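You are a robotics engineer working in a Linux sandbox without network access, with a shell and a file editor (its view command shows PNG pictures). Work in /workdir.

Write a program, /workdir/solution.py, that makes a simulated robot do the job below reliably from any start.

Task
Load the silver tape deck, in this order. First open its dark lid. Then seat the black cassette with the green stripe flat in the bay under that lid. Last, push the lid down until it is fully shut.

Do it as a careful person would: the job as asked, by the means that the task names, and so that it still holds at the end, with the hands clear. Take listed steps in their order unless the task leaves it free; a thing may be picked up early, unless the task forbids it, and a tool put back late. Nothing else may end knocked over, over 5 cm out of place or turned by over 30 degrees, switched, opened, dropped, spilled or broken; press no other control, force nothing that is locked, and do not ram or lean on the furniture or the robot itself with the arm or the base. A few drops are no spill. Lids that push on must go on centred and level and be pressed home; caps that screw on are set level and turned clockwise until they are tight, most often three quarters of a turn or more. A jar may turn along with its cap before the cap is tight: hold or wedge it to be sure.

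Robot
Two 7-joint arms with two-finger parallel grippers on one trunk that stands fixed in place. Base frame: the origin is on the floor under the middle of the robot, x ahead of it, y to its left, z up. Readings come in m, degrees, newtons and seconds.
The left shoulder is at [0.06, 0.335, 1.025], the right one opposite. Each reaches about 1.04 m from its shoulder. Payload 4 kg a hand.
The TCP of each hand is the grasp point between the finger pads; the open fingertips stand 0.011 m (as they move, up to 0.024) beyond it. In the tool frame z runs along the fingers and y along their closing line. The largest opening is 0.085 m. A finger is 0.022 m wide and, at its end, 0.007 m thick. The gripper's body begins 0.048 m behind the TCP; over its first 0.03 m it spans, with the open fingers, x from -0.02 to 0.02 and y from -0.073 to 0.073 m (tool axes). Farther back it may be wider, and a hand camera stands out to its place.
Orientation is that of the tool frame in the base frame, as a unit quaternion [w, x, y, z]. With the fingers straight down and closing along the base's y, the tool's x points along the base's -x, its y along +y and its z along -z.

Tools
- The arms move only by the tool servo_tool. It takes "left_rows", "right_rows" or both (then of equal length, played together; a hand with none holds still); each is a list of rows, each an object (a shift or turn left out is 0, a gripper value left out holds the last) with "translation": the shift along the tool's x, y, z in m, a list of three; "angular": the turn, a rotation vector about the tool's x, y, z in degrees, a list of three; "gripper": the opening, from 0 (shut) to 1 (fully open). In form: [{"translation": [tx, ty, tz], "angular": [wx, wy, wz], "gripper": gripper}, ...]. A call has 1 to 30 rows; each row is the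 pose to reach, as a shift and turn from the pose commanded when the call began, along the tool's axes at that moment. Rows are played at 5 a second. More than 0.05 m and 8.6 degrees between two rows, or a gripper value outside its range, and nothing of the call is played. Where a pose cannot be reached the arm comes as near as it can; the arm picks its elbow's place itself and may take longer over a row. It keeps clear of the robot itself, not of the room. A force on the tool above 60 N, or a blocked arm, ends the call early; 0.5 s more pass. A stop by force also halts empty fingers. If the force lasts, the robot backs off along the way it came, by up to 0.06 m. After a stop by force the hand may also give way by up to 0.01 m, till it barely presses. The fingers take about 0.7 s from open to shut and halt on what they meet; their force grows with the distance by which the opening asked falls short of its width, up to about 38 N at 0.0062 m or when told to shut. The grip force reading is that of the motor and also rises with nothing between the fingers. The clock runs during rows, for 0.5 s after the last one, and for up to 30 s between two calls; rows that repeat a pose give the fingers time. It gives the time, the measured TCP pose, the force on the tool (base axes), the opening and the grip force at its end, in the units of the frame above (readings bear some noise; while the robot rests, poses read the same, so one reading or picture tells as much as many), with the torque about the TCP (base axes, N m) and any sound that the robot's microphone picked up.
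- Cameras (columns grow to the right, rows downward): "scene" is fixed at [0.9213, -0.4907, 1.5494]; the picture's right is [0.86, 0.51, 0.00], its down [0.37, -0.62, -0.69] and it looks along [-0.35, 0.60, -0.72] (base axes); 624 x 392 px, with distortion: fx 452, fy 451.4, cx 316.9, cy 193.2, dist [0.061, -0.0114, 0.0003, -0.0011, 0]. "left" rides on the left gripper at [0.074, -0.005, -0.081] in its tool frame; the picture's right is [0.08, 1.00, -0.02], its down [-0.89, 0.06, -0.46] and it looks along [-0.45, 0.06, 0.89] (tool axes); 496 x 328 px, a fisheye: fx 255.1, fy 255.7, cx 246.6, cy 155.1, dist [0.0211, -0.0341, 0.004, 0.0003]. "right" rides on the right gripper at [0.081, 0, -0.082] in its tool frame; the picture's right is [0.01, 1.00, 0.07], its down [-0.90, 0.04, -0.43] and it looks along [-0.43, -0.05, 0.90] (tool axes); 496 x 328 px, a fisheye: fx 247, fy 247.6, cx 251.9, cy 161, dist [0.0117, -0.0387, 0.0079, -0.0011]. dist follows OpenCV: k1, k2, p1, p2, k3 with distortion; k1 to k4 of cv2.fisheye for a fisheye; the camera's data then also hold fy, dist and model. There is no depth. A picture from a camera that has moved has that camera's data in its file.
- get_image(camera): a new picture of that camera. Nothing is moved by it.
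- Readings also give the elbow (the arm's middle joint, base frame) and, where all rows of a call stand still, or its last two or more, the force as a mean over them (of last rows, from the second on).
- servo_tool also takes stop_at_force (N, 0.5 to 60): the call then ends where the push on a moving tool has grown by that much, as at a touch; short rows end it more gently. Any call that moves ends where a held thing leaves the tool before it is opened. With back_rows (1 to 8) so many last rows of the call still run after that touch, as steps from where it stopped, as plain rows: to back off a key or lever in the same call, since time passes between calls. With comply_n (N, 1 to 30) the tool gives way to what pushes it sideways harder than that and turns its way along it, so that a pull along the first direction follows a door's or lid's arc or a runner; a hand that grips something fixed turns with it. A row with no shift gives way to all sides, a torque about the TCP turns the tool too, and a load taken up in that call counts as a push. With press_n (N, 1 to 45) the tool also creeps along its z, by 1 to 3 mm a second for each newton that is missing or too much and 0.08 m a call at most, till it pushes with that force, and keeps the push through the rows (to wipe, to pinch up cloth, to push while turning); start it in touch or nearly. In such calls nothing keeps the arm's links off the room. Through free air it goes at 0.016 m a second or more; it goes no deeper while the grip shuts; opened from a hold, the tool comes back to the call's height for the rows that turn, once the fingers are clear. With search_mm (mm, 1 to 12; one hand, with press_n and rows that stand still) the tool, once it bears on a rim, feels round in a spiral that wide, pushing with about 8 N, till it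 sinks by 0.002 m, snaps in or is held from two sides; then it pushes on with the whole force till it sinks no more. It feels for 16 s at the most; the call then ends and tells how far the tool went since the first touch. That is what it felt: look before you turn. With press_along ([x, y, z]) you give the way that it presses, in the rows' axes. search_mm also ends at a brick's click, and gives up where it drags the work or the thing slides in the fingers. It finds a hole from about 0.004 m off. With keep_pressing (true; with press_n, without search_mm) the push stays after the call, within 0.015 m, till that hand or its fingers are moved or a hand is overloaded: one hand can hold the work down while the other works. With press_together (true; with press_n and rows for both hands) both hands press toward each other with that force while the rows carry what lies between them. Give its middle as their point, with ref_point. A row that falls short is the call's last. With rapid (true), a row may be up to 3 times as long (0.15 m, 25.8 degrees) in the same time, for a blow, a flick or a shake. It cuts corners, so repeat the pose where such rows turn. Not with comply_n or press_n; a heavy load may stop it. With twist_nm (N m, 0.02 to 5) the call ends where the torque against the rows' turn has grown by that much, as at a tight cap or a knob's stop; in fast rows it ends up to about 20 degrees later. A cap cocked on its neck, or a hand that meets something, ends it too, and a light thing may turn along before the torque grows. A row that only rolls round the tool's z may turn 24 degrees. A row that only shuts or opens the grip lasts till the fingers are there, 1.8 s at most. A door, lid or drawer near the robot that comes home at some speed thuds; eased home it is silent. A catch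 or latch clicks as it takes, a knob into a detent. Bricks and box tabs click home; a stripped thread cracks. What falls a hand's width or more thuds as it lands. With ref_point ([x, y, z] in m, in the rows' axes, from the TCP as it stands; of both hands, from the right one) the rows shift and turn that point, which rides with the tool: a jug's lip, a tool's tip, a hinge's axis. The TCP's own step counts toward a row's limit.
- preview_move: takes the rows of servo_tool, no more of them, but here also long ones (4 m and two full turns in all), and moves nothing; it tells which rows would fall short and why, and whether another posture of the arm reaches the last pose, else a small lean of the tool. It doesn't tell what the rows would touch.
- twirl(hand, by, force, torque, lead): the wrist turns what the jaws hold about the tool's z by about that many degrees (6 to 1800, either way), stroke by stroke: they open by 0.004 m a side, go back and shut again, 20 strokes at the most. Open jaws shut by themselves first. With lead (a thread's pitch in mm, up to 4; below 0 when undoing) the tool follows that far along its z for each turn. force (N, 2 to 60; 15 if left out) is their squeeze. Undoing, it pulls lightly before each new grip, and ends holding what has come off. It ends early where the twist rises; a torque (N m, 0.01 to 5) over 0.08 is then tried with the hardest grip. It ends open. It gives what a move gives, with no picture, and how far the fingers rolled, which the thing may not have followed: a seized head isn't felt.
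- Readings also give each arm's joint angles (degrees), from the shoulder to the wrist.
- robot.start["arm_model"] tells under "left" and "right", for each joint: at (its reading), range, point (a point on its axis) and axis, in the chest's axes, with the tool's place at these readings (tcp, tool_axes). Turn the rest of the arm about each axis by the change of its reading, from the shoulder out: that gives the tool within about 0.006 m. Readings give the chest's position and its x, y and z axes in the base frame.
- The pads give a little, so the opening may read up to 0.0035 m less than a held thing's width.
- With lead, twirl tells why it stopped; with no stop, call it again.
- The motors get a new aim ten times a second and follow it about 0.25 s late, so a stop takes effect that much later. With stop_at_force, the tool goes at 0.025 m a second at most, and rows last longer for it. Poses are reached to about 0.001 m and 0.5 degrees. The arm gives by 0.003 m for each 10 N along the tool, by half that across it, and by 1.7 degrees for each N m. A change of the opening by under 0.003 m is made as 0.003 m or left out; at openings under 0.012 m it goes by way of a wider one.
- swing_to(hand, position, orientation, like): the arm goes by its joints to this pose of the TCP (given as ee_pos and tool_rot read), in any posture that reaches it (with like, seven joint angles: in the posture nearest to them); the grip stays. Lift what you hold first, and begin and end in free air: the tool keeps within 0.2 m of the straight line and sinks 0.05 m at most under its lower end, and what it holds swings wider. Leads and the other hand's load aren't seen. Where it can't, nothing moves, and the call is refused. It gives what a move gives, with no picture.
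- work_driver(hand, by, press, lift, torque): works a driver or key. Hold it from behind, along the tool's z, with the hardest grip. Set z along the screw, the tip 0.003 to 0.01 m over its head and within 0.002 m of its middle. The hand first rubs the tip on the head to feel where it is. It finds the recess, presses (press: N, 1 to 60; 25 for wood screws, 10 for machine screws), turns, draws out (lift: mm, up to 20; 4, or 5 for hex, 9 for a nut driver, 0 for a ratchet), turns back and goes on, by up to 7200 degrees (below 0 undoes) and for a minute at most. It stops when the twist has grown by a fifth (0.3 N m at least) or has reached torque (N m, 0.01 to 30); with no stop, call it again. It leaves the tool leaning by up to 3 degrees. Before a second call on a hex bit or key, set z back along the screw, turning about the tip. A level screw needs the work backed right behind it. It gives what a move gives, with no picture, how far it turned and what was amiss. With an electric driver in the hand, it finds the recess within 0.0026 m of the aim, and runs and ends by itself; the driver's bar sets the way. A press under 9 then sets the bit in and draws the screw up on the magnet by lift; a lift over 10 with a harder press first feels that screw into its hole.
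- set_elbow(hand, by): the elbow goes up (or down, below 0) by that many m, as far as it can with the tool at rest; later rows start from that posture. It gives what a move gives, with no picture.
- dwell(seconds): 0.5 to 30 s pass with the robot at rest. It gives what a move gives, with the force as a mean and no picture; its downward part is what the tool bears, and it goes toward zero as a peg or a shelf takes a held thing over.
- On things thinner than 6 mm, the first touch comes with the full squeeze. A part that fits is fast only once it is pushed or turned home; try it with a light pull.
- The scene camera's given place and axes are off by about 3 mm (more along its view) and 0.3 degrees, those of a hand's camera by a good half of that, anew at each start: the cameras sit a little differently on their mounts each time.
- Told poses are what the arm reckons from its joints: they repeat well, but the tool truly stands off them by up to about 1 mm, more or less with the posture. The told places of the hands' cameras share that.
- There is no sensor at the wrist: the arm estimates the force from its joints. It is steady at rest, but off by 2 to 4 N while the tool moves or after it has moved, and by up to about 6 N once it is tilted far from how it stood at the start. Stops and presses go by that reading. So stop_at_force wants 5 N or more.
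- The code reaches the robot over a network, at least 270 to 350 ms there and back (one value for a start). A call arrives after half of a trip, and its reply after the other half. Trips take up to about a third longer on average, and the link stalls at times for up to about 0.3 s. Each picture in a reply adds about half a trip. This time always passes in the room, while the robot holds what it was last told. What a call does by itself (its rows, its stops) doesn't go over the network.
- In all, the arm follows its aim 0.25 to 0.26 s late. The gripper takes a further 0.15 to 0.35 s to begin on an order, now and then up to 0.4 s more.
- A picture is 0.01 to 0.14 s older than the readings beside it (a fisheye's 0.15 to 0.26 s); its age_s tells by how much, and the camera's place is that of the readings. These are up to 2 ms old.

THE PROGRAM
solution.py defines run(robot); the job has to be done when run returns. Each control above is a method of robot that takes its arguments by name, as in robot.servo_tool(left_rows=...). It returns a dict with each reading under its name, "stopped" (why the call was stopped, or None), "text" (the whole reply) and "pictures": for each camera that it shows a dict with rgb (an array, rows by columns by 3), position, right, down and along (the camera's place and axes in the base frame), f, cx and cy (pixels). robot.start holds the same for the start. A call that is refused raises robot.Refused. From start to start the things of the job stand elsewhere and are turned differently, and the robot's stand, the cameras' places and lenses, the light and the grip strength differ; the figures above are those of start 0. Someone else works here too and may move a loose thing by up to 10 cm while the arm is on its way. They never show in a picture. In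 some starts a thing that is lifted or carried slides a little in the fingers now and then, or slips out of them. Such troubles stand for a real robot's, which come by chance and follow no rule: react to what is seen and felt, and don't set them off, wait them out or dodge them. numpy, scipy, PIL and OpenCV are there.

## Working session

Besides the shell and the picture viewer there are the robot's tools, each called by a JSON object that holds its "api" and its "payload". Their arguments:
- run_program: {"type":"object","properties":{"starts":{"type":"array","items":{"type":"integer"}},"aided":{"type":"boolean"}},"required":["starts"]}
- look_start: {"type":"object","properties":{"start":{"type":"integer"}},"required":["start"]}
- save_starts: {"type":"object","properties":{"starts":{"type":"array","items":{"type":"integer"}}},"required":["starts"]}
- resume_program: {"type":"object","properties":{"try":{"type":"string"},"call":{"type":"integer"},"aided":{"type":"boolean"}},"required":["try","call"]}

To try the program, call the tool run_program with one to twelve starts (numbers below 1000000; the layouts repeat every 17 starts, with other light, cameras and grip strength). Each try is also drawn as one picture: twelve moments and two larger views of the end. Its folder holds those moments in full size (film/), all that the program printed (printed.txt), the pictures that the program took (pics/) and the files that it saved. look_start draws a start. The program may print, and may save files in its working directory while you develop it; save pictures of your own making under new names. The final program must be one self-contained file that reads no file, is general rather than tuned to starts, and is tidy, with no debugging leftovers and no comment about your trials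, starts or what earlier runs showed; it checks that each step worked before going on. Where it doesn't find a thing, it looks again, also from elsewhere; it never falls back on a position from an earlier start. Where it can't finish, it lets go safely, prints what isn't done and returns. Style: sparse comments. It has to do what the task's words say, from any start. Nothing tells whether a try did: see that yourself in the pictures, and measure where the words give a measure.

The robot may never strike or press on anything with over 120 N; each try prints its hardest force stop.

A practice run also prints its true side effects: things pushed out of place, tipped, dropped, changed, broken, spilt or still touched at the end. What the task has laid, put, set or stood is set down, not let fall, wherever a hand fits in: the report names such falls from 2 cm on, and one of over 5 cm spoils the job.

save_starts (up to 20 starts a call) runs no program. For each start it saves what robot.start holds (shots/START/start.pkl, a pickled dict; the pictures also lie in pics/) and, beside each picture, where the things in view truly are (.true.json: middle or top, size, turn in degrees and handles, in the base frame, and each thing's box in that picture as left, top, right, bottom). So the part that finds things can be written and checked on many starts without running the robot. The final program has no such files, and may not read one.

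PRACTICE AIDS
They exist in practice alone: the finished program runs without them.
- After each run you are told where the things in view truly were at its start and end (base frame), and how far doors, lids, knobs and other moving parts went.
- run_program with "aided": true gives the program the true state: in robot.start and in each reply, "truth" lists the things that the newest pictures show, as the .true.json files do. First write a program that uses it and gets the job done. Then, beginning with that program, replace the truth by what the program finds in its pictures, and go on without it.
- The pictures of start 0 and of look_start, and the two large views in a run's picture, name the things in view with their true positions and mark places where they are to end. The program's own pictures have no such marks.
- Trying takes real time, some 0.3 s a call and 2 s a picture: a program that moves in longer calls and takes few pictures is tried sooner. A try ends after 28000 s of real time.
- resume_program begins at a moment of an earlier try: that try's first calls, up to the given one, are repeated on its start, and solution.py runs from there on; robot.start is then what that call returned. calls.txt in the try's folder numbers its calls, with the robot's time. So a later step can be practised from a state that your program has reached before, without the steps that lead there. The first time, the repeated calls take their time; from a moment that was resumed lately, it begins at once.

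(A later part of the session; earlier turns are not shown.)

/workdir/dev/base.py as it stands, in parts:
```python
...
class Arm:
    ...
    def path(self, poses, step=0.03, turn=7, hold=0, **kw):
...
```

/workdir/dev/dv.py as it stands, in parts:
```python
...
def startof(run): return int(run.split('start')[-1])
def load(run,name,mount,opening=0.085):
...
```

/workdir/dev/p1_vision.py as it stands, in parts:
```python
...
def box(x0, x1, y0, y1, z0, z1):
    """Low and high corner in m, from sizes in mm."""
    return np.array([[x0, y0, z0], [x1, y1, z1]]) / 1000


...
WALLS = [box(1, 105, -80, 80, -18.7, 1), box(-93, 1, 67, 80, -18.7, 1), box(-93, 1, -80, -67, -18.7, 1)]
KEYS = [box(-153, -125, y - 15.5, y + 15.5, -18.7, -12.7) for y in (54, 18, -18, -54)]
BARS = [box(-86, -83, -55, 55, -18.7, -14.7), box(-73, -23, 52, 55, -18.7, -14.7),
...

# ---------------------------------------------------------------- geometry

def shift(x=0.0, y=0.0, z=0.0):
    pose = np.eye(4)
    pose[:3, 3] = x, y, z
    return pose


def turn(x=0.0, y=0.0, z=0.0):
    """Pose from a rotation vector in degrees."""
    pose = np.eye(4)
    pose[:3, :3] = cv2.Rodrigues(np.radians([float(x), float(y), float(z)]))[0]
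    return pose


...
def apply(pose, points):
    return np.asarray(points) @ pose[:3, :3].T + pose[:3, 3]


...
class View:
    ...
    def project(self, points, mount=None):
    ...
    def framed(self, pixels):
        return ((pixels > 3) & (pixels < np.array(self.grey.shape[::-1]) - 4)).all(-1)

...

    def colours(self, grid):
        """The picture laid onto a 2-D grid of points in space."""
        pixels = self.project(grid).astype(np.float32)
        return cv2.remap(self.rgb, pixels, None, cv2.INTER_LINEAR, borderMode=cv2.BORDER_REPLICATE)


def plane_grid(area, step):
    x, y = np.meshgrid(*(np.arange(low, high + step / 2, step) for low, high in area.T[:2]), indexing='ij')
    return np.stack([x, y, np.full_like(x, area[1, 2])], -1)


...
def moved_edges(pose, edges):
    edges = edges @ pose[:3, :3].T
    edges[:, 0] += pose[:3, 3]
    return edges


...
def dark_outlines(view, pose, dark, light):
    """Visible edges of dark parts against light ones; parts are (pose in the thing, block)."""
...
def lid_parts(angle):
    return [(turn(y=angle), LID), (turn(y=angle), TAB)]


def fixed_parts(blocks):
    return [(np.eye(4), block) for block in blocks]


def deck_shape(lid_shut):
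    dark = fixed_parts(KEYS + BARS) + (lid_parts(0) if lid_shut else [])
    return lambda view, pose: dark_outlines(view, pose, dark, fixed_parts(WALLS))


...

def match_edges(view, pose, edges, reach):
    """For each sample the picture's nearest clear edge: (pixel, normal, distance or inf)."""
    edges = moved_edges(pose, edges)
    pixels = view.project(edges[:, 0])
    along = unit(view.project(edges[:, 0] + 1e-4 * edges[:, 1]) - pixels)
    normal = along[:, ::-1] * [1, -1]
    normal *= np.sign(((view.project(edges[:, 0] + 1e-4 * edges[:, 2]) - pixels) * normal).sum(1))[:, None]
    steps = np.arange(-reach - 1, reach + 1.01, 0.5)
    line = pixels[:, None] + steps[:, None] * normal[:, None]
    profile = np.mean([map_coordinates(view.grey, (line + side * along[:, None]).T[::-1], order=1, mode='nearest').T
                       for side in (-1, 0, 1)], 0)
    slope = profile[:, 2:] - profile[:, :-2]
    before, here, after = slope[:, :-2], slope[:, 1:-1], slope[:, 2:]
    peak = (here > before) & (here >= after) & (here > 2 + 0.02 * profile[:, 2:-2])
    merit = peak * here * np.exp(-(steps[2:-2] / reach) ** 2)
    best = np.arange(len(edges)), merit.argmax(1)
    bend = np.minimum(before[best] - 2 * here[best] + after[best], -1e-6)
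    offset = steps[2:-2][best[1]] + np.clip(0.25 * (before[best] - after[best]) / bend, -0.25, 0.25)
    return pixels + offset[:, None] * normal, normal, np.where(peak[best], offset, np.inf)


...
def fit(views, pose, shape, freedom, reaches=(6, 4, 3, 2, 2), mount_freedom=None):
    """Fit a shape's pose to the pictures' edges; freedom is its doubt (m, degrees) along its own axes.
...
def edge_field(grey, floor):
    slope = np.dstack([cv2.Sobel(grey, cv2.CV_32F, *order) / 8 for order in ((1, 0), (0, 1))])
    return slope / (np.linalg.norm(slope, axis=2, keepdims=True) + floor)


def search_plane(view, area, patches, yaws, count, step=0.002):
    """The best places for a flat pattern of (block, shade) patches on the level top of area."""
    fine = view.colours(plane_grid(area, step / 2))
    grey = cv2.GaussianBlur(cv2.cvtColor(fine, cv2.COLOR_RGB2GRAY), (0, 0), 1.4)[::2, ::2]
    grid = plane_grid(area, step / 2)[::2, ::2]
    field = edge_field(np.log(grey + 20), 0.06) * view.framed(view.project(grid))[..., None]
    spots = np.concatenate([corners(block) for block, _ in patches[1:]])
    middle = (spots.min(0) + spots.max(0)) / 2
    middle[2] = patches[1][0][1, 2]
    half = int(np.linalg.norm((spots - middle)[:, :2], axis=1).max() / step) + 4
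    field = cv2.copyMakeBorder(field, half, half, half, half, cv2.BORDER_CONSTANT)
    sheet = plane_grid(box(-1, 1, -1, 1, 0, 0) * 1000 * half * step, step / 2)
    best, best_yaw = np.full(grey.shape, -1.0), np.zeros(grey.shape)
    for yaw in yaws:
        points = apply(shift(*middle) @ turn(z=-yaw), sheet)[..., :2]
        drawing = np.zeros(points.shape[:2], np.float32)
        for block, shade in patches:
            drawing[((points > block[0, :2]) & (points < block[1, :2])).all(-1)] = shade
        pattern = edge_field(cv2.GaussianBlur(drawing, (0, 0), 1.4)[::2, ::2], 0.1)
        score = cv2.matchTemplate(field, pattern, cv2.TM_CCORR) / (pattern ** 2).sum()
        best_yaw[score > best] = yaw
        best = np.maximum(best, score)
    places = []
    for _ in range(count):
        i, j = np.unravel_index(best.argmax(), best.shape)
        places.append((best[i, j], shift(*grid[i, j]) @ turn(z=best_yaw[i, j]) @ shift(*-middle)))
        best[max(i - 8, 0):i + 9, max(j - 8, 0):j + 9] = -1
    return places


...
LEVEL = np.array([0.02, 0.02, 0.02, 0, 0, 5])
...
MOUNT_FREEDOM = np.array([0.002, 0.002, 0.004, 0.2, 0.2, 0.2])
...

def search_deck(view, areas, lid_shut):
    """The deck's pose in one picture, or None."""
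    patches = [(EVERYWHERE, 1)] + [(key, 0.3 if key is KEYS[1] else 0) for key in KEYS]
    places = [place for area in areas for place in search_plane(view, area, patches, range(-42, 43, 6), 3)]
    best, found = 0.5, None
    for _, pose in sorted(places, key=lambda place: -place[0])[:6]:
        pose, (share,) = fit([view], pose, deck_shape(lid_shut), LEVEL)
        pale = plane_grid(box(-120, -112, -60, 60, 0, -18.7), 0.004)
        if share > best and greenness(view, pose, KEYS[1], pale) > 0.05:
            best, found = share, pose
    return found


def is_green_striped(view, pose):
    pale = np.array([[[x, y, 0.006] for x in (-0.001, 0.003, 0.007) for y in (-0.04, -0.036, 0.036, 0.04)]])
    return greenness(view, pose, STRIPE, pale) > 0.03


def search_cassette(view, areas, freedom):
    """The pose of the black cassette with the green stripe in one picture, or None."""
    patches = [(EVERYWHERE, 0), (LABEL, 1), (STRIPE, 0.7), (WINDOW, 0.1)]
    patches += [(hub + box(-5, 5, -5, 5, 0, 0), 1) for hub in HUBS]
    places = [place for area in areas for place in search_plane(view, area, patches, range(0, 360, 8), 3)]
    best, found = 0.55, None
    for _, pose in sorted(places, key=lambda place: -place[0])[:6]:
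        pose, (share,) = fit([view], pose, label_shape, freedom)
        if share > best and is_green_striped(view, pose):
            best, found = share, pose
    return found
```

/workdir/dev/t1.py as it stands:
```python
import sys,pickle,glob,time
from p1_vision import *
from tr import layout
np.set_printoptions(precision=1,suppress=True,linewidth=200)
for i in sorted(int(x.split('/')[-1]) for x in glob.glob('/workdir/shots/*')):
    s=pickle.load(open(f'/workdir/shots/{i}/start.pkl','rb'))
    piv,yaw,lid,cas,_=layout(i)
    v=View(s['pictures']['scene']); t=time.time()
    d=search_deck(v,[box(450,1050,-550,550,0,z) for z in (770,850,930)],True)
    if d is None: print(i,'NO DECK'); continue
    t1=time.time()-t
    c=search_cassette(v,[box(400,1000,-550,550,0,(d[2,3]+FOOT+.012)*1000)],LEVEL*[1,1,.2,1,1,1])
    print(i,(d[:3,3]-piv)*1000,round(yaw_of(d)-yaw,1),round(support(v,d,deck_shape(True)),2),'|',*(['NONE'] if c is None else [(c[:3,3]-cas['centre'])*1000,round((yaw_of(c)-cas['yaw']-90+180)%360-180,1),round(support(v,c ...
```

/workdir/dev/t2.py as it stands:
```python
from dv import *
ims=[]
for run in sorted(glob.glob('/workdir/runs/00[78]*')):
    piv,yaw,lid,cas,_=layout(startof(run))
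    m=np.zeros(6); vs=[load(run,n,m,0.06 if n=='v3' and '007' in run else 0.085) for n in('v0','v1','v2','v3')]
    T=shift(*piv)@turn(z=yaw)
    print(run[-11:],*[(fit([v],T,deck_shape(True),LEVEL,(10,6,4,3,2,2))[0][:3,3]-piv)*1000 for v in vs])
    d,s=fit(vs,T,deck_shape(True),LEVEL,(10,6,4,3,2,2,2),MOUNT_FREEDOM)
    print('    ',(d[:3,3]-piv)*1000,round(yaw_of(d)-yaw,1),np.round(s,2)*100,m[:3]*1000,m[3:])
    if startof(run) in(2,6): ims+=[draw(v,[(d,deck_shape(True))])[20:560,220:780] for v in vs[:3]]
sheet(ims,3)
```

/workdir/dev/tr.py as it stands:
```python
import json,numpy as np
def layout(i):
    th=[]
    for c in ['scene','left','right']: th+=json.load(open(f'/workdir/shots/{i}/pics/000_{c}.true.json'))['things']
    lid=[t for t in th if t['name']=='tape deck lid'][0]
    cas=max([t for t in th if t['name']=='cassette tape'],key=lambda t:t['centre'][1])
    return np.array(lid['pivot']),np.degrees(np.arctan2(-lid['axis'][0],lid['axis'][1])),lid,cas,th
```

View /workdir/v/z.png

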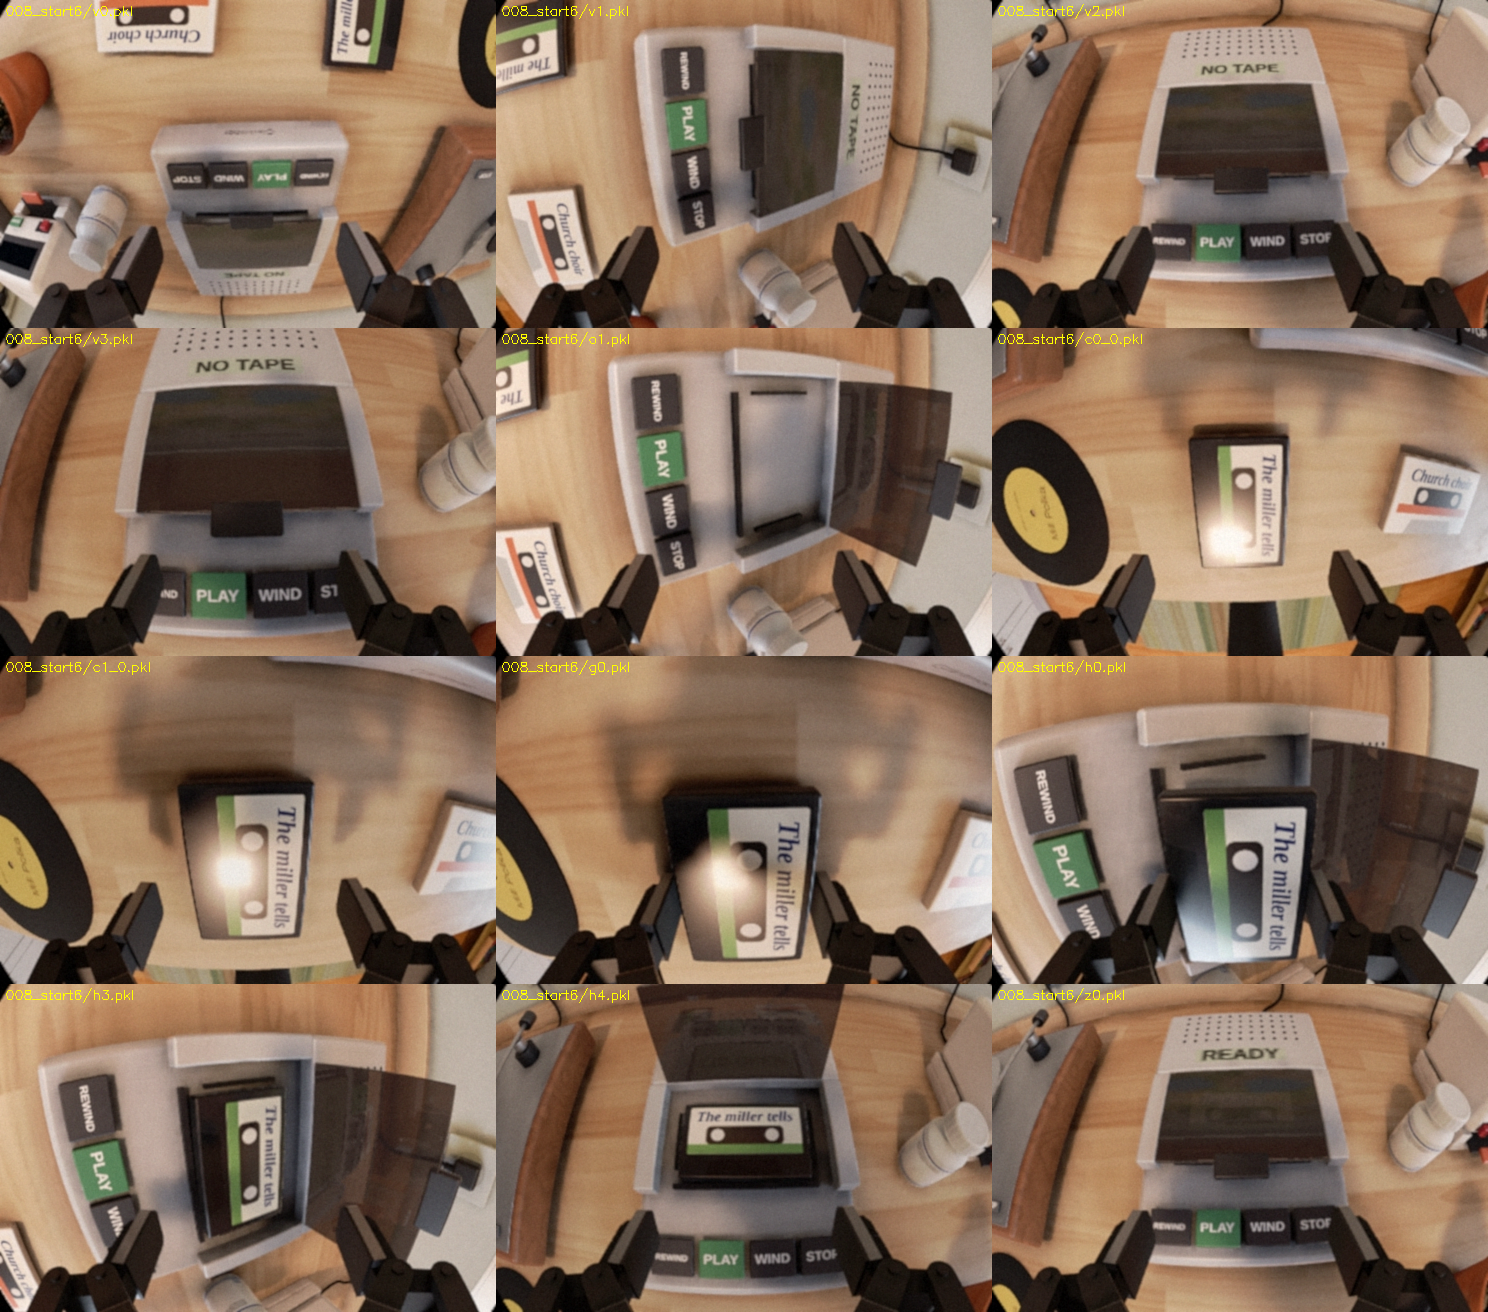

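```bash
cd /workdir/dev && python3 - <<'E'
s=open('p1_vision.py').read()
a=s.index("KEYS = ["); b=s.index("\n\n\n# ---------------------------------------------------------------- geometry")
s=s[:a]+'''KEYS = [box(-153.5, -125.5, y - 16, y + 16, -18.5, -13.9) for y in (54, 18, -18, -54)]
BARS = [box(-87.4, -83.4, -56, 56, -18.7, -14.7), box(-71.5, -21.3, 53, 56, -18.7, -14.7),
        box(-71.5, -21.3, -56, -53, -18.7, -14.7)]
SHUT_LID = box(-91.8, 0.4, -67, 67, -3.3, -0.5)
LID = box(-92, -2, -65, 65, -2, 1)
TAB = box(-107, -88, -19.3, 19.3, -2, 5)
CASSETTE = box(-32, 32, -50, 50, -6, 6)
LABEL = box(-13.6, 26.9, -44.3, 44.3, 6, 6)
STRIPE = box(-13.6, -5.4, -44.3, 44.3, 6, 6)
WINDOW = box(-5.4, 9.9, -29.9, 29.9, 6, 6)
HUBS, HUB_RADIUS = np.array([[0.0023, 0.021, 0.006], [0.0023, -0.021, 0.006]]), 0.0052'''+s[b:]
s=s.replace("dark = fixed_parts(KEYS + BARS) + (lid_parts(0) if lid_shut else [])","dark = fixed_parts(KEYS + BARS + ([SHUT_LID, TAB] if lid_shut else []))")
open('p1_vision.py','w').write(s)
E
python3 t2.py; python3 t1.py
```

```text
/007_start0 [-0.9 -0.3  1.4] [-1.1  0.5  1. ] [-0.6 -0.4  1.2] [-0.7 -0.   0.7]
     [ 0.1  0.1 -1.1] 0.5 [89. 87. 80. 81.] [ 1.  -0.3  2.1] [-0.1 -0.2 -0.4]
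007_start15 [ 0.1 -1.8 -3.9] [ 0.7 -1.7 -3.9] [ 1.5  0.8 -3.4] [ 1.2  1.1 -4.1]
     [-0.8 -0.4  1. ] 0.2 [90. 90. 77. 83.] [ 1.2  0.1 -5.3] [-0.1 -0.   0. ]
/007_start3 [1.4 0.6 3.9] [ 1.7 -1.2  2.6] [ 0.2 -2.3  1.8] [-0.1 -2.2  1.8]
     [ 1.8 -1.3  0.1] 0.0 [85. 81. 74. 81.] [-0.8 -0.7  2.1] [ 0.1 -0.2  0.1]
/008_start2 [-0.6  0.6 -4.2] [ 0.4  2.6 -3.3] [ 2.3  1.2 -3. ] [ 1.7  0.9 -2.9]
     [-0.2  0.7 -2.1] -0.2 [88. 83. 73. 80.] [-0.3  1.5 -1.4] [-0.   0.   0.1]
/008_start4 [ 0.2 -4.8 -3.5] [-2.2 -0.  -4.9] [ 2.3  3.1 -1.6] [ 1.8  3.2 -2.1]
     [-0.7 -0.6  0.3] -0.3 [91. 86. 81. 83.] [ 3.2  1.1 -3.2] [-0.1  0.2  0.1]
/008_start5 [-1.1 -1.2  1.6] [-2.4  1.2  0.3] [-1.1  1.7  0.3] [-1.4  1.7  0.6]
     [ 0.4  0.1 -1.3] -0.4 [90. 81. 73. 81.] [ 1.3 -0.4  2.5] [0.1 0.  0.2]
/008_start6 [-1.6 -1.8 -0.7] [-1.1  2.3 -0.4] [1.5 1.3 1.6] [1.6 1.5 1.7]
     [ 0.6  0.  -0.5] -0.0 [88. 88. 77. 78.] [1.3 1.8 1.4] [-0. -0. -0.]
0 [-0.8  0.1 -7. ] 0.3 0.58 | [-2.9 -0.9 -3.8] 0.4 1.0 1.2 1.0
1 [ 0.5 -0.5  7. ] 0.0 0.97 | [ 0.5 -0.4  7.4] -0.2 1.0 1.3 1.0
2 [-2.5  2.2  5.8] -0.2 0.85 | [-3.1  1.2  7. ] 0.6 1.0 1.2 1.0
3 [7.5 1.  3. ] 0.0 0.98 | [8.  0.8 3. ] 0.2 1.0 1.2 1.0
4 [-0.1  1.2  9.8] -0.1 0.84 | [1.3 1.6 7.6] 0.7 1.0 1.2 1.0
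5 [-4.2  8.5 -6.8] -0.6 0.75 | [-6.4  5.8 -2.7] 0.4 1.0 1.2 1.0
6 [ 0.8 -4.4  4.1] -0.7 0.79 | [ 0.1 -2.5  4.1] -0.4 1.0 1.2 1.1
7 [-0.4 -4.3 -3.5] -0.2 0.8 | [-0.4 -4.5 -3.4] -0.3 1.0 1.3 1.1
8 [-0.1 -4.1 -1.8] 0.1 0.98 | [-1.9 -3.2  0. ] -0.2 1.0 1.3 1.1
9 [ 3.5 -0.4  7.5] 0.8 0.8 | [ 2.4 -6.   5.3] 0.7 1.0 1.2 1.0
10 [ 2.8  8.8 -3.8] -0.6 0.8 | [0.5 9.3 0.4] 0.0 1.0 1.2 1.1
11 [ -7.5 -12.3  -1.7] -0.2 0.95 | [-6.9 -9.3 -1.5] -0.4 1.0 1.3 1.1
12 [ 5.8 16.2 16.8] 0.1 0.77 | [ 5.2  8.5 12.6] -0.5 1.0 1.3 1.0
13 [ 6.9 -7.  -1.6] 0.3 0.84 | [ 5.3 -6.7  0. ] 0.5 1.0 1.2 1.0
14 [-0.9 -7.  -3.7] -0.3 0.98 | [-1.7 -2.1 -2.1] -0.6 1.0 1.2 1.0
15 [11.  -3.3  0.6] 0.2 0.85 | [ 8.7 -1.7  0.9] 0.1 1.0 1.2 1.0
16 [ 4.7 -0.7  2. ] -0.3 0.71 | [4.6 0.4 3.4] 0.3 1.0 1.2 1.0
17 [ 3.8 -3.3  5.3] 0.3 0.96 | [1.8 0.5 7. ] 0.8 1.0 1.2 1.0
18 [-0.7 -2.  -1.3] -0.0 0.99 | [-3.  -0.2  1.8] -0.1 1.0 1.2 1.0
19 [ 0.4 -3.9  1.3] -0.3 0.98 | [ 0.2 -0.8  3.1] -0.7 1.0 1.2 1.0
20 [ 5.4 -5.6 -3.2] 0.4 0.82 | [ 3.8 -6.1 -0.7] 0.3 1.0 1.2 1.0
21 [2.9 2.8 3.4] 0.1 0.99 | [3.  2.1 3.2] 0.6 1.0 1.2 1.0
22 [ 3.2 -2.1 -1.8] -0.3 0.91 | [ 1.7 -3.  -2.1] 0.4 1.0 1.2 1.0
23 [ 0.6 -7.7 12.7] -0.2 0.77 | [ 0.7 -6.2 11. ] -0.3 1.0 1.2 1.0
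24 [ 0.8 -0.5 -0.8] -0.1 0.97 | [-0.1  1.9  0.7] -0.3 1.0 1.2 1.0
25 [-2.2 -5.5 -0.9] -0.4 0.98 | [-0.6 -3.7 -1.8] -0.3 1.0 1.2 1.0
26 [-3.1 -5.1  9. ] -1.0 0.78 | [-2.8 -1.1  8. ] -0.5 1.0 1.2 1.0
27 [ -4.5 -13.   -2.8] -0.2 0.96 | [-7.5 -5.6  2.2] 0.1 1.0 1.2 1.0
28 [ 0.7 -7.3  2.1] 0.2 0.88 | [-0.3 -9.7  1.7] 0.4 1.0 1.2 1.0
29 [-2.4  6.9 -9.4] -0.0 0.55 | [-5.1  5.3 -5.8] -0.3 1.0 1.1 1.0
30 [ 1.9 -3.1  2.4] -0.2 0.9 | [ 2.6 -2.7  2.5] 0.2 1.0 1.2 1.0
31 [7.4 8.  8.4] -0.1 0.78 | [6.4 3.1 3.5] -0.5 1.0 1.1 1.0
32 [ 6.  -0.1 -2.7] 0.4 0.75 | [ 4.2  0.6 -0.7] 0.2 1.0 1.2 1.0
33 [-3.7 -4.7 -5.2] -0.1 0.96 | [-4.  -1.9 -3.8] 0.2 1.0 1.2 1.0
1000 [-1.2  0.2  0.6] -0.7 1.0 | [-0.4  5.5  2.3] -0.7 1.0 1.2 1.0
20001 [ 0.5  9.6 11.5] 0.3 0.99 | [ 0.3  9.1 10.1] 0.1 1.0 1.2 1.0
999998 [-3.6 -6.5  1. ] -0.6 0.82 | [-4.2 -4.6  0.1] -0.4 1.0 1.2 1.0
```

```bash
cd /workdir/dev && python3 - <<'E'
s=open('p1_vision.py').read()
s=s.replace('''def search_plane(view, area, patches, yaws, count, step=0.002):
    """The best places for a flat pattern of (block, shade) patches on the level top of area."""
    fine = view.colours(plane_grid(area, step / 2))
    grey = cv2.GaussianBlur(cv2.cvtColor(fine, cv2.COLOR_RGB2GRAY), (0, 0), 1.4)[::2, ::2]
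    grid = plane_grid(area, step / 2)[::2, ::2]
    field = edge_field(np.log(grey + 20), 0.06) * view.framed(view.project(grid))[..., None]
''','''def search_plane(view, frame, area, patches, yaws, count=3, step=0.002):
    """The best places for a flat pattern of (block, shade) patches on the top of an area in a frame."""
    grid = plane_grid(area, step / 2)
    grey = cv2.GaussianBlur(cv2.cvtColor(view.colours(apply(frame, grid)), cv2.COLOR_RGB2GRAY), (0, 0), 1.4)
    grid, grey = grid[::2, ::2], grey[::2, ::2]
    field = edge_field(np.log(grey + 20), 0.06) * view.framed(view.project(apply(frame, grid)))[..., None]
''')
s=s.replace("places.append((best[i, j], shift(*grid[i, j])","places.append((best[i, j], frame @ shift(*grid[i, j])")
s=s.replace("def search_deck(view, areas, lid_shut):","def search_deck(view, planes, lid_shut):")
s=s.replace("for area in areas for place in search_plane(view, area, patches, range(-42, 43, 6), 3)]","for plane in planes for place in search_plane(view, *plane, patches, range(-42, 43, 6))]")
s=s.replace("def search_cassette(view, areas, freedom):","def search_cassette(view, planes, freedom):")
s=s.replace("for area in areas for place in search_plane(view, area, patches, range(0, 360, 8), 3)]","for plane in planes for place in search_plane(view, *plane, patches, range(0, 360, 8))]")
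s=s.replace('''def is_green_striped(''','''def lid_angle(view, deck):
    """The lid's opening in degrees, or None if the picture doesn't show it."""
    def agreement(angle, reach):
        edges = dark_outlines(view, deck, lid_parts(angle), fixed_parts(WALLS))
        if len(edges) < 30:
            return 0.0
        return np.exp(-(2 * match_edges(view, deck, edges, reach)[2] / reach) ** 2).sum() / max(len(edges), 100)

    rough = max(range(0, 104), key=lambda angle: agreement(angle, 5))
    if agreement(rough, 5) < 0.25:
        return None
    return max(rough + np.arange(-1.5, 1.6, 0.25), key=lambda angle: agreement(angle, 3))


def is_green_striped(''')
open('p1_vision.py','w').write(s)
E
cat > t3.py <<'E'
from dv import *
for run in sorted(glob.glob('/workdir/runs/00[78]*')):
    piv,yaw,lid,cas,_=layout(startof(run))
    m=np.zeros(6); vs=[load(run,n,m,0.06 if n=='v3' and '007' in run else 0.085) for n in('v0','v1','v2','v3')]
    T=shift(*piv)@turn(z=yaw)
    d,s=fit(vs,T,deck_shape(True),LEVEL,(10,6,4,3,2,2,2),MOUNT_FREEDOM)
    out=[]
    for n in ['v1','v2','v3','o1','h3','h4','z0']:
        if not os.path.exists(f'{run}/{n}.pkl'): continue
        v=load(run,n,m); t=time.time()
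        dd,sh=fit([v],d,deck_shape(False),LEVEL*[1,1,0,1,1,1],(12,8,6,4,3,2,2))
        def agreement(angle, reach):
            edges = dark_outlines(v, dd, lid_parts(angle), fixed_parts(WALLS))
            if len(edges) < 30: return 0.0
            return np.exp(-(2 * match_edges(v, dd, edges, reach)[2] / reach) ** 2).sum() / max(len(edges), 100)
        A=np.array([agreement(a,5) for a in range(104)]); b=A.argmax(); A2=A.copy(); A2[max(b-12,0):b+13]=0
        out.append(f"{n}:{lid_angle(v,dd)}/{[t['now'] for t in v.truth if t['name']=='tape deck lid']} ({A[b]:.2f},{A2.max():.2f}@{A2.argmax()}) s{sh[0]:.2f}")
    print(run[-11:],*out,sep='\n   ')
E
python3 t3.py
```

```text
/007_start0
   v1:0.75/[-0.0] (0.76,0.43@35) s0.50
   v2:-0.25/[-0.0] (0.80,0.44@33) s0.39
   v3:0.25/[-0.0] (0.76,0.39@45) s0.31
   o1:98.25/[97.5] (0.81,0.50@73) s0.88
   h3:100.5/[97.5] (0.75,0.52@0) s0.83
007_start15
   v1:0.75/[-0.0] (0.75,0.35@18) s0.52
   v2:-1.5/[-0.0] (0.66,0.46@48) s0.38
   v3:0.25/[-0.0] (0.79,0.38@14) s0.33
   o1:97.75/[97.0] (0.83,0.46@71) s0.84
   h3:104.0/[97.0] (0.71,0.55@0) s0.65
/007_start3
   v1:0.5/[-0.0] (0.73,0.45@24) s0.45
   v2:1.5/[-0.0] (0.86,0.49@29) s0.36
   v3:-0.75/[-0.0] (0.73,0.40@13) s0.30
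   o1:96.5/[96.4] (0.85,0.45@84) s0.80
   h3:97.25/[96.4] (0.78,0.45@84) s0.51
/008_start2
   v1:1.0/[-0.0] (0.74,0.46@36) s0.51
   v2:1.25/[-0.0] (0.55,0.48@23) s0.35
   v3:-1.5/[-0.0] (0.61,0.38@13) s0.34
   o1:98.0/[97.7] (0.82,0.42@76) s0.80
/008_start4
   v1:1.5/[-0.0] (0.76,0.54@36) s0.53
   v2:0.75/[-0.0] (0.58,0.50@42) s0.37
   v3:-1.25/[-0.0] (0.67,0.39@13) s0.39
   o1:98.5/[98.1] (0.84,0.56@86) s0.86
/008_start5
   v1:1.75/[-0.0] (0.76,0.45@24) s0.45
   v2:1.5/[-0.0] (0.53,0.48@19) s0.32
   v3:-0.25/[-0.0] (0.54,0.36@32) s0.38
   o1:93.0/[93.0] (0.80,0.42@81) s0.83
/008_start6
   v1:1.0/[-0.0] (0.79,0.48@36) s0.51
   v2:1.25/[-0.0] (0.55,0.48@19) s0.34
   v3:0.25/[-0.0] (0.54,0.39@32) s0.37
   o1:97.0/[97.0] (0.80,0.46@0) s0.81
   h3:104.25/[97.0] (0.66,0.55@0) s0.62
   h4:96.0/[97.0] (0.84,0.68@2) s0.64
   z0:1.0/[-0.0] (0.55,0.48@19) s0.34
```

```bash
cd /workdir/dev && python3 - <<'E'
s=open('p1_vision.py').read()
a=s.index("def lid_angle("); b=s.index("def is_green_striped(")
s=s[:a]+'''def lid_contrast(view, deck, angle, gap, beyond=0.0):
    """How clearly the lid's outline, beyond a distance from the hinge, shows at this angle."""
    edges = dark_outlines(view, deck, lid_parts(angle), fixed_parts(WALLS))
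    edges = edges[np.hypot(edges[:, 0, 0], edges[:, 0, 2]) > beyond]
    if len(edges) < 20:
        return 0.0
    pixels, _, normal = edge_pixels(view, deck, edges)
    outside, inside = (np.log(view.shades(pixels + side * gap * normal) + 10) for side in (1, -1))
    return np.tanh(1.5 * (outside - inside)).sum() / max(len(edges), 60)


def lid_angle(view, deck):
    """The lid's opening in degrees, or None if the picture doesn't show it."""
    contrast, rough = max((lid_contrast(view, deck, angle, 3, 0.03), angle) for angle in range(103))
    if contrast < 0.2:
        return None
    return max(rough + np.arange(-2, 2.1, 0.25), key=lambda angle: lid_contrast(view, deck, angle, 0.7, 0.09))


'''+s[b:]
s=s.replace('''def match_edges(view, pose, edges, reach):
    """For each sample the picture's nearest clear edge: (pixel, normal, distance or inf)."""
    edges = moved_edges(pose, edges)
''','''def edge_pixels(view, pose, edges):
    edges = moved_edges(pose, edges)
''')
s=s.replace('''    steps = np.arange(-reach - 1, reach + 1.01, 0.5)
''','''    return pixels, along, normal


def match_edges(view, pose, edges, reach):
    """For each sample the picture's nearest clear edge: (pixel, normal, distance or inf)."""
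    pixels, along, normal = edge_pixels(view, pose, edges)
    steps = np.arange(-reach - 1, reach + 1.01, 0.5)
''')
s=s.replace('''    profile = np.mean([map_coordinates(view.grey, (line + side * along[:, None]).T[::-1], order=1, mode='nearest').T
                       for side in (-1, 0, 1)], 0)
''','''    profile = np.mean([view.shades(line + side * along[:, None]) for side in (-1, 0, 1)], 0)
''')
s=s.replace('''    def colours(self, grid):''','''    def shades(self, pixels):
        return map_coordinates(self.grey, pixels.T[::-1], order=1, mode='nearest').T

    def colours(self, grid):''')
open('p1_vision.py','w').write(s)
s=open('t3.py').read()
a=s.index("        def agreement"); b=s.index("        A=np")
s=s[:a]+s[b:]
s=s.replace("agreement(a,5)","lid_contrast(v,dd,a,3,0.03)").replace("deck_shape(False),LEVEL*","deck_shape(n[0] in 'vz'),LEVEL*").replace("sep='\\n   '","sep=' | '")
open('t3.py','w').write(s)
E
python3 t3.py
```

```text
/007_start0 | v1:0.75/[-0.0] (0.59,0.26@35) s0.87 | v2:0.75/[-0.0] (0.86,0.14@48) s0.81 | v3:0.75/[-0.0] (0.89,0.12@45) s0.73 | o1:99.25/[97.5] (0.78,0.38@51) s0.88 | h3:98.75/[97.5] (0.73,0.39@0) s0.83
007_start15 | v1:0.75/[-0.0] (0.55,0.19@75) s0.90 | v2:0.75/[-0.0] (0.85,0.16@48) s0.81 | v3:0.75/[-0.0] (0.87,0.07@46) s0.74 | o1:99.25/[97.0] (0.80,0.36@71) s0.84 | h3:97.75/[97.0] (0.75,0.43@0) s0.65
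/007_start3 | v1:0.5/[-0.0] (0.54,0.26@35) s0.81 | v2:1.0/[-0.0] (0.82,0.16@46) s0.75 | v3:0.75/[-0.0] (0.86,0.19@43) s0.73 | o1:98.25/[96.4] (0.80,0.31@10) s0.80 | h3:97.25/[96.4] (0.77,0.31@84) s0.51
/008_start2 | v1:1.0/[-0.0] (0.59,0.29@36) s0.88 | v2:1.25/[-0.0] (0.77,0.16@44) s0.77 | v3:0.75/[-0.0] (0.87,0.15@46) s0.81 | o1:100.0/[97.7] (0.80,0.37@51) s0.80
/008_start4 | v1:1.0/[-0.0] (0.55,0.32@36) s0.87 | v2:1.25/[-0.0] (0.74,0.19@42) s0.80 | v3:0.75/[-0.0] (0.88,0.18@44) s0.80 | o1:99.75/[98.1] (0.80,0.41@51) s0.86
/008_start5 | v1:1.0/[-0.0] (0.63,0.26@37) s0.83 | v2:1.5/[-0.0] (0.72,0.18@42) s0.75 | v3:0.75/[-0.0] (0.85,0.14@44) s0.79 | o1:95.0/[93.0] (0.80,0.37@45) s0.83
/008_start6 | v1:1.0/[-0.0] (0.60,0.30@36) s0.88 | v2:1.0/[-0.0] (0.72,0.19@42) s0.77 | v3:0.75/[-0.0] (0.86,0.17@44) s0.78 | o1:100.0/[97.0] (0.79,0.33@71) s0.81 | h3:103.5/[97.0] (0.65,0.40@0) s0.62 | h4:94.0/[97.0] (0.82,0.57@2) s0.64 | z0:1.5/[-0.0] (0.73,0.19@42) s0.78
```

```bash
cd /workdir/dev && cat > t4.py <<'E'
from dv import *
import p1_vision as V
items=[]
for run in sorted(glob.glob('/workdir/runs/00[78]*')):
    piv,yaw,lid,cas,_=layout(startof(run))
    m=np.zeros(6); vs=[load(run,n,m,0.06 if n=='v3' and '007' in run else 0.085) for n in('v0','v1','v2','v3')]
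    d,s=fit(vs,shift(*piv)@turn(z=yaw),deck_shape(True),LEVEL,(10,6,4,3,2,2,2),MOUNT_FREEDOM)
    for n in ['v1','v2','v3','o1','h3','h4','z0']:
        if not os.path.exists(f'{run}/{n}.pkl'): continue
        v=load(run,n,m)
        if n[0]!='h': dd,sh=fit([v],d,deck_shape(n[0] in 'vz'),LEVEL*[1,1,0,1,1,1],(12,8,6,4,3,2,2))
        items.append((n,v,dd,[t['now'] for t in v.truth if t['name']=='tape deck lid'][0]))
def score(sel): return np.mean([lid_contrast(v,dd,a,0.8,0.03) for n,v,dd,a in items if n[0] in sel])
for sel in ('oh','vz'):
  for it in range(2):
    for B in (V.LID,V.TAB):
        for idx in [(0,0),(1,0),(1,1),(0,2),(1,2)]:
            if B is V.LID and idx==(1,0): continue
            b0=B[idx]; res=[]
            for dlt in np.arange(-2,2.1,.5)/1000:
                B[idx]=b0+dlt; B[0,1]=-B[1,1]; res.append((score(sel),b0+dlt))
            B[idx]=max(res)[1]; B[0,1]=-B[1,1]
  print(sel,score(sel),(V.LID.T*1000).ravel(),(V.TAB.T*1000).ravel())
  print([(n,round(lid_angle(v,dd)-a,1).item()) for n,v,dd,a in items])
E
python3 t4.py
```

```text
oh 0.54810727 [-93.5  -2.  -65.5  65.5  -0.5   1.5] [-107.5  -89.   -18.3   18.3   -1.5    5.5]
[('v1', 0.5), ('v2', 2.0), ('v3', 3.0), ('o1', 0.2), ('h3', 0.5), ('v1', 0.5), ('v2', 2.0), ('v3', 3.0), ('o1', 0.0), ('h3', 0.2), ('v1', 0.8), ('v2', 2.2), ('v3', 2.5), ('o1', -0.9), ('h3', -0.9), ('v1', 1.0), ('v2', 2.0), ('v3', 2.8), ('o1', -0.5), ('v1', 0.2), ('v2', 2.0), ('v3', 2.8), ('o1', 0.2), ('v1', 1.0), ('v2', 2.0), ('v3', 2.8), ('o1', -0.8), ('v1', 1.0), ('v2', 1.8), ('v3', 2.5), ('o1', -0.5), ('h3', -0.2), ('h4', -3.0), ('z0', 2.8)]
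vz 0.48561093 [-91.5  -2.  -65.5  65.5  -0.5   1.5] [-107.   -88.5  -18.8   18.8   -1.5    8.5]
[('v1', 0.2), ('v2', -0.5), ('v3', -0.8), ('o1', 0.5), ('h3', -1.8), ('v1', 0.2), ('v2', -0.5), ('v3', -0.8), ('o1', 3.0), ('h3', -1.0), ('v1', 0.0), ('v2', -0.2), ('v3', -0.8), ('o1', 2.6), ('h3', -0.4), ('v1', 0.2), ('v2', 0.2), ('v3', -0.5), ('o1', 3.3), ('v1', 0.5), ('v2', 0.2), ('v3', -0.8), ('o1', 0.2), ('v1', 0.5), ('v2', 0.5), ('v3', -0.8), ('o1', 3.0), ('v1', 0.2), ('v2', 0.2), ('v3', -1.0), ('o1', 3.0), ('h3', 5.8), ('h4', -3.0), ('z0', 0.2)]/workdir/dev/p1_vision.py:172: RuntimeWarning: invalid value encountered in divide
  along = (end - start) / length
```

```bash
cd /workdir/dev && python3 - <<'E'
s=open('p1_vision.py').read()
s=s.replace("LID = box(-92, -2, -65, 65, -2, 1)\nTAB = box(-107, -88, -19.3, 19.3, -2, 5)","LID = box(-93, -2, -65.5, 65.5, -1, 1.5)\nTAB = box(-107, -88.5, -19, 19, -1.5, 5.5)")
open('p1_vision.py','w').write(s)
E
python3 - <<'E'
import pickle
s=pickle.load(open('/workdir/shots/4/start.pkl','rb'))
for k,v in s.items():
    if k not in('pictures','arm_model','text'): print(k,v)
print(s['arm_model']['right']); print({k:(v if k!='rgb' else v.shape) for k,v in s['pictures']['right'].items()})
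E
cat /workdir/runs/008_start6/printed.txt | cut -c1-260
```

```text
stopped None
t 0.0
left_ee_pos [0.4391, 0.1367, 1.09]
left_tool_rot [0.0, 0.0, 1.0, 0.0]
left_force [0.0, 0.0, 0.0]
left_torque [0.0, 0.0, 0.0]
left_width 0.0853
left_finger_force 0.0
left_joint angles [5.6, 18.1, -30.3, 79.3, 9.1, 85.0, 144.5]
left_elbow [0.188, 0.3239, 1.426]
right_ee_pos [0.3852, -0.251, 1.1359]
right_tool_rot [0.0, 0.0, 1.0, 0.0]
right_force [0.0, 0.0, 0.0]
right_torque [0.0, 0.0, 0.0]
right_width 0.0853
right_finger_force 0.0
right_joint angles [128.2, -33.5, 70.8, 88.7, 32.1, 101.6, 126.2]
right_elbow [0.2079, -0.5019, 1.3791]
chest position [0.0001, -0.0001, 1.0248]
chest axes [[1.0, 0.0, 0.0], [0.0, 1.0, 0.0], [0.0, 0.0, 1.0]]
{'at': [128.23, -33.48, 70.77, 88.7, 32.15, 101.57, 126.25], 'range': [[-175.0, 175.0], [-126.0, 126.0], [-175.0, 175.0], [2.0, 145.0], [-175.0, 175.0], [-117.0, 117.0], [-175.0, 175.0]], 'point': [[0.06, -0.33, -0.1284], [0.0642, -0.3267, 0.0], [0.1411, -0.4139, 0.1755], [0.2081, -0.5024, 0.3543], [0.3241, -0.3351, 0.3994], [0.3853, -0.2513, 0.4207], [0.3853, -0.2512, 0.2532]], 'axis': [[0.0, 0.0, 1.0], [-0.7855, -0.6189, 0.0], [-0.3414, 0.4333, -0.8341], [-0.7461, 0.4147, 0.5209], [-0.5792, -0.7901, -0.2006], [-0.8064, 0.5913, -0.0005], [-0.0005, 0.0002, 1.0]], 'slides': [False, False, False, False, False, False, False], 'tcp': [0.3853, -0.2512, 0.1112], 'tool_axes': [[-1.0, 0.0001, -0.0005], [0.0001, 1.0, -0.0002], [0.0005, -0.0002, -1.0]]}
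{'position': array([ 0.3075, -0.2549,  1.2203]), 'right': array([0.1116, 0.9936, 0.0147]), 'down': array([ 0.8608, -0.104 ,  0.4982]), 'along': array([ 0.4965, -0.043 , -0.867 ]), 'f': 259.9, 'cx': 262.2, 'cy': 162.9, 'fy': 260.5, 'dist': array([ 0.0066, -0.0438,  0.0065, -0.0007]), 'model': 'fisheye', 'age_s': 0.185, 'rgb': (328, 496, 3)}
 t 20.4 pos [0.7897 0.0121 0.8681] err [-0.0984  0.3446  0.7032] rerr [-0.11  0.08  0.01] F [-0.3 -0.4 -2.1] w 0.04 ff 21.2 q [41.8, 56.5, 22.7, 66.9, 0.6, 20.7, -29.5] stop None None
48 t 23.4 pos [0.8235 0.0158 0.9442] err [-0.7437  0.2174  0.9617] rerr [ 0.03  0.34 -0.06] F [-2.2 -0.7 -0.8] w 0.04 ff 20.2 q [37.5, 55.6, 20.1, 52.2, 0.2, 35.2, -25.5] stop None None
touch t 43.5 pos [0.6303 0.0889 0.8072] err [ 0.3    -0.1     1.7658] rerr [ 0.01 -0.11  0.07] F [-1.3 -0.6  1.1] w 0.0768 ff 1.3 q [36.5, 70.5, 1.4, 28.3, -1.3, 81.1, -29.7] stop None None
[0.793, 0.805] 0.7930423919181645
grip t 46.8 pos [0.6301 0.0891 0.8157] err [0.1    0.1    0.6282] rerr [-0.11 -0.12  0.07] F [-1.7 -1.6  0.3] w 0.064 ff 21.3 q [36.5, 70.1, 1.4, 27.6, -1.3, 82.2, -29.8] stop None None
lift t 48.5 pos [0.6303 0.0891 0.8503] err [0.3 0.1 1.3] rerr [ 0.01 -0.11  0.07] F [ 0.6  0.1 -2.8] w 0.064 ff 21.7 q [36.5, 69.1, 1.5, 23.7, -1.3, 87.2, -29.8] stop None None
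hover t 55.9 pos [0.8396 0.0172 0.8907] err [-0.0402 -0.7913 -0.5025] rerr [-0.19 -0.08 -0.17] F [-0.5  1.2 -2.3] w 0.064 ff 22.0 q [26.2, 68.4, -9.0, 26.5, 22.9, 57.5, 61.3] stop None None
   LID 97.0 [0.909, 0.025, 0.856]
   CAS [0.848, 0.018, 0.877] -84.0 31 [0.856, 0.899]
   CAS [0.647, -0.074, 0.799] -92.0 0 [0.793, 0.805]
down t 61.1 pos [0.8448 0.018  0.8768] err [0.1598 0.0087 0.5975] rerr [-0.11 -0.15 -0.15] F [ 0.   1.1 -1.8] w 0.064 ff 21.7 q [26.1, 70.3, -8.9, 24.9, 22.8, 57.1, 61.6] stop None None
   LID 97.0 [0.909, 0.025, 0.856]
   CAS [0.86, 0.02, 0.843] -85.0 0 [0.837, 0.849]
   CAS [0.647, -0.074, 0.799] -92.0 0 [0.793, 0.805]
bay [0.8603 0.0196 0.8433] -83.6598082540901
hook t 73.6 pos [0.9372 0.0287 0.9749] err [0.527  0.6252 0.5521] rerr [ 0.    0.02 -0.14] F [-2.6  0.  -2.1] w 0.0 ff 16.8 q [32.3, 69.5, 24.0, 25.2, 0.6, 35.5, -28.4] stop None None
pull t 76.4 pos [0.8246 0.0158 0.9415] err [0.6452 0.2495 0.443 ] rerr [ 0.1   0.03 -0.08] F [-1.   0.1 -1.2] w 0.0 ff 16.7 q [47.1, 55.1, 32.4, 69.4, 2.9, 10.3, -35.8] stop None None
   LID 38.1 [0.909, 0.025, 0.856]
   CAS [0.86, 0.02, 0.843] -85.0 0 [0.837, 0.849]
   CAS [0.647, -0.074, 0.799] -92.0 0 [0.793, 0.805]
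4 t 80.0 pos [0.806  0.0135 0.8929] err [ 0.0032 -0.0552  0.5066] rerr [-0.14 -0.07  0.08] F [-0.6 -1.1  0.2] w 0.0 ff 16.9 q [38.5, 56.7, 19.4, 58.9, 1.5, 29.1, -27.6] stop None None
   LID 4.5 [0.909, 0.025, 0.856]
   CAS [0.86, 0.02, 0.843] -85.0 0 [0.837, 0.849]
   CAS [0.647, -0.074, 0.799] -92.0 0 [0.793, 0.805]
2 t 82.3 pos [0.8063 0.0138 0.8891] err [0.6178 0.2798 0.0804] rerr [-0.13 -0.18  0.07] F [-0.7 -0.3  0.2] w 0.0 ff 13.5 q [38.5, 57.0, 19.5, 59.0, 1.5, 28.7, -27.7] stop None None
   LID 2.4 [0.909, 0.025, 0.856]
   CAS [0.86, 0.02, 0.843] -85.0 0 [0.837, 0.849]
   CAS [0.647, -0.074, 0.799] -92.0 0 [0.793, 0.805]
0 t 84.5 pos [0.8059 0.0134 0.886 ] err [ 0.4153 -0.0983  0.3632] rerr [-0.14 -0.07  0.08] F [-1.2 -0.8 -0.1] w 0.0 ff 12.2 q [38.6, 57.1, 19.5, 59.3, 1.5, 28.3, -27.8] stop None None
   LID 0.5 [0.909, 0.025, 0.856]
   CAS [0.86, 0.02, 0.843] -85.0 0 [0.837, 0.849]
   CAS [0.647, -0.074, 0.799] -92.0 0 [0.793, 0.805]
-2 t 86.7 pos [0.8061 0.0136 0.8851] err [0.6953 0.1106 2.8509] rerr [-0.12 -0.33  0.08] F [-1.9 -1.2  2.6] w 0.0 ff 11.7 q [38.6, 57.2, 19.6, 59.4, 1.5, 28.0, -27.9] stop None None
   LID -0.0 [0.909, 0.025, 0.856]
   CAS [0.86, 0.02, 0.843] -85.0 0 [0.837, 0.849]
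   CAS [0.647, -0.074, 0.799] -92.0 0 [0.793, 0.805]
```

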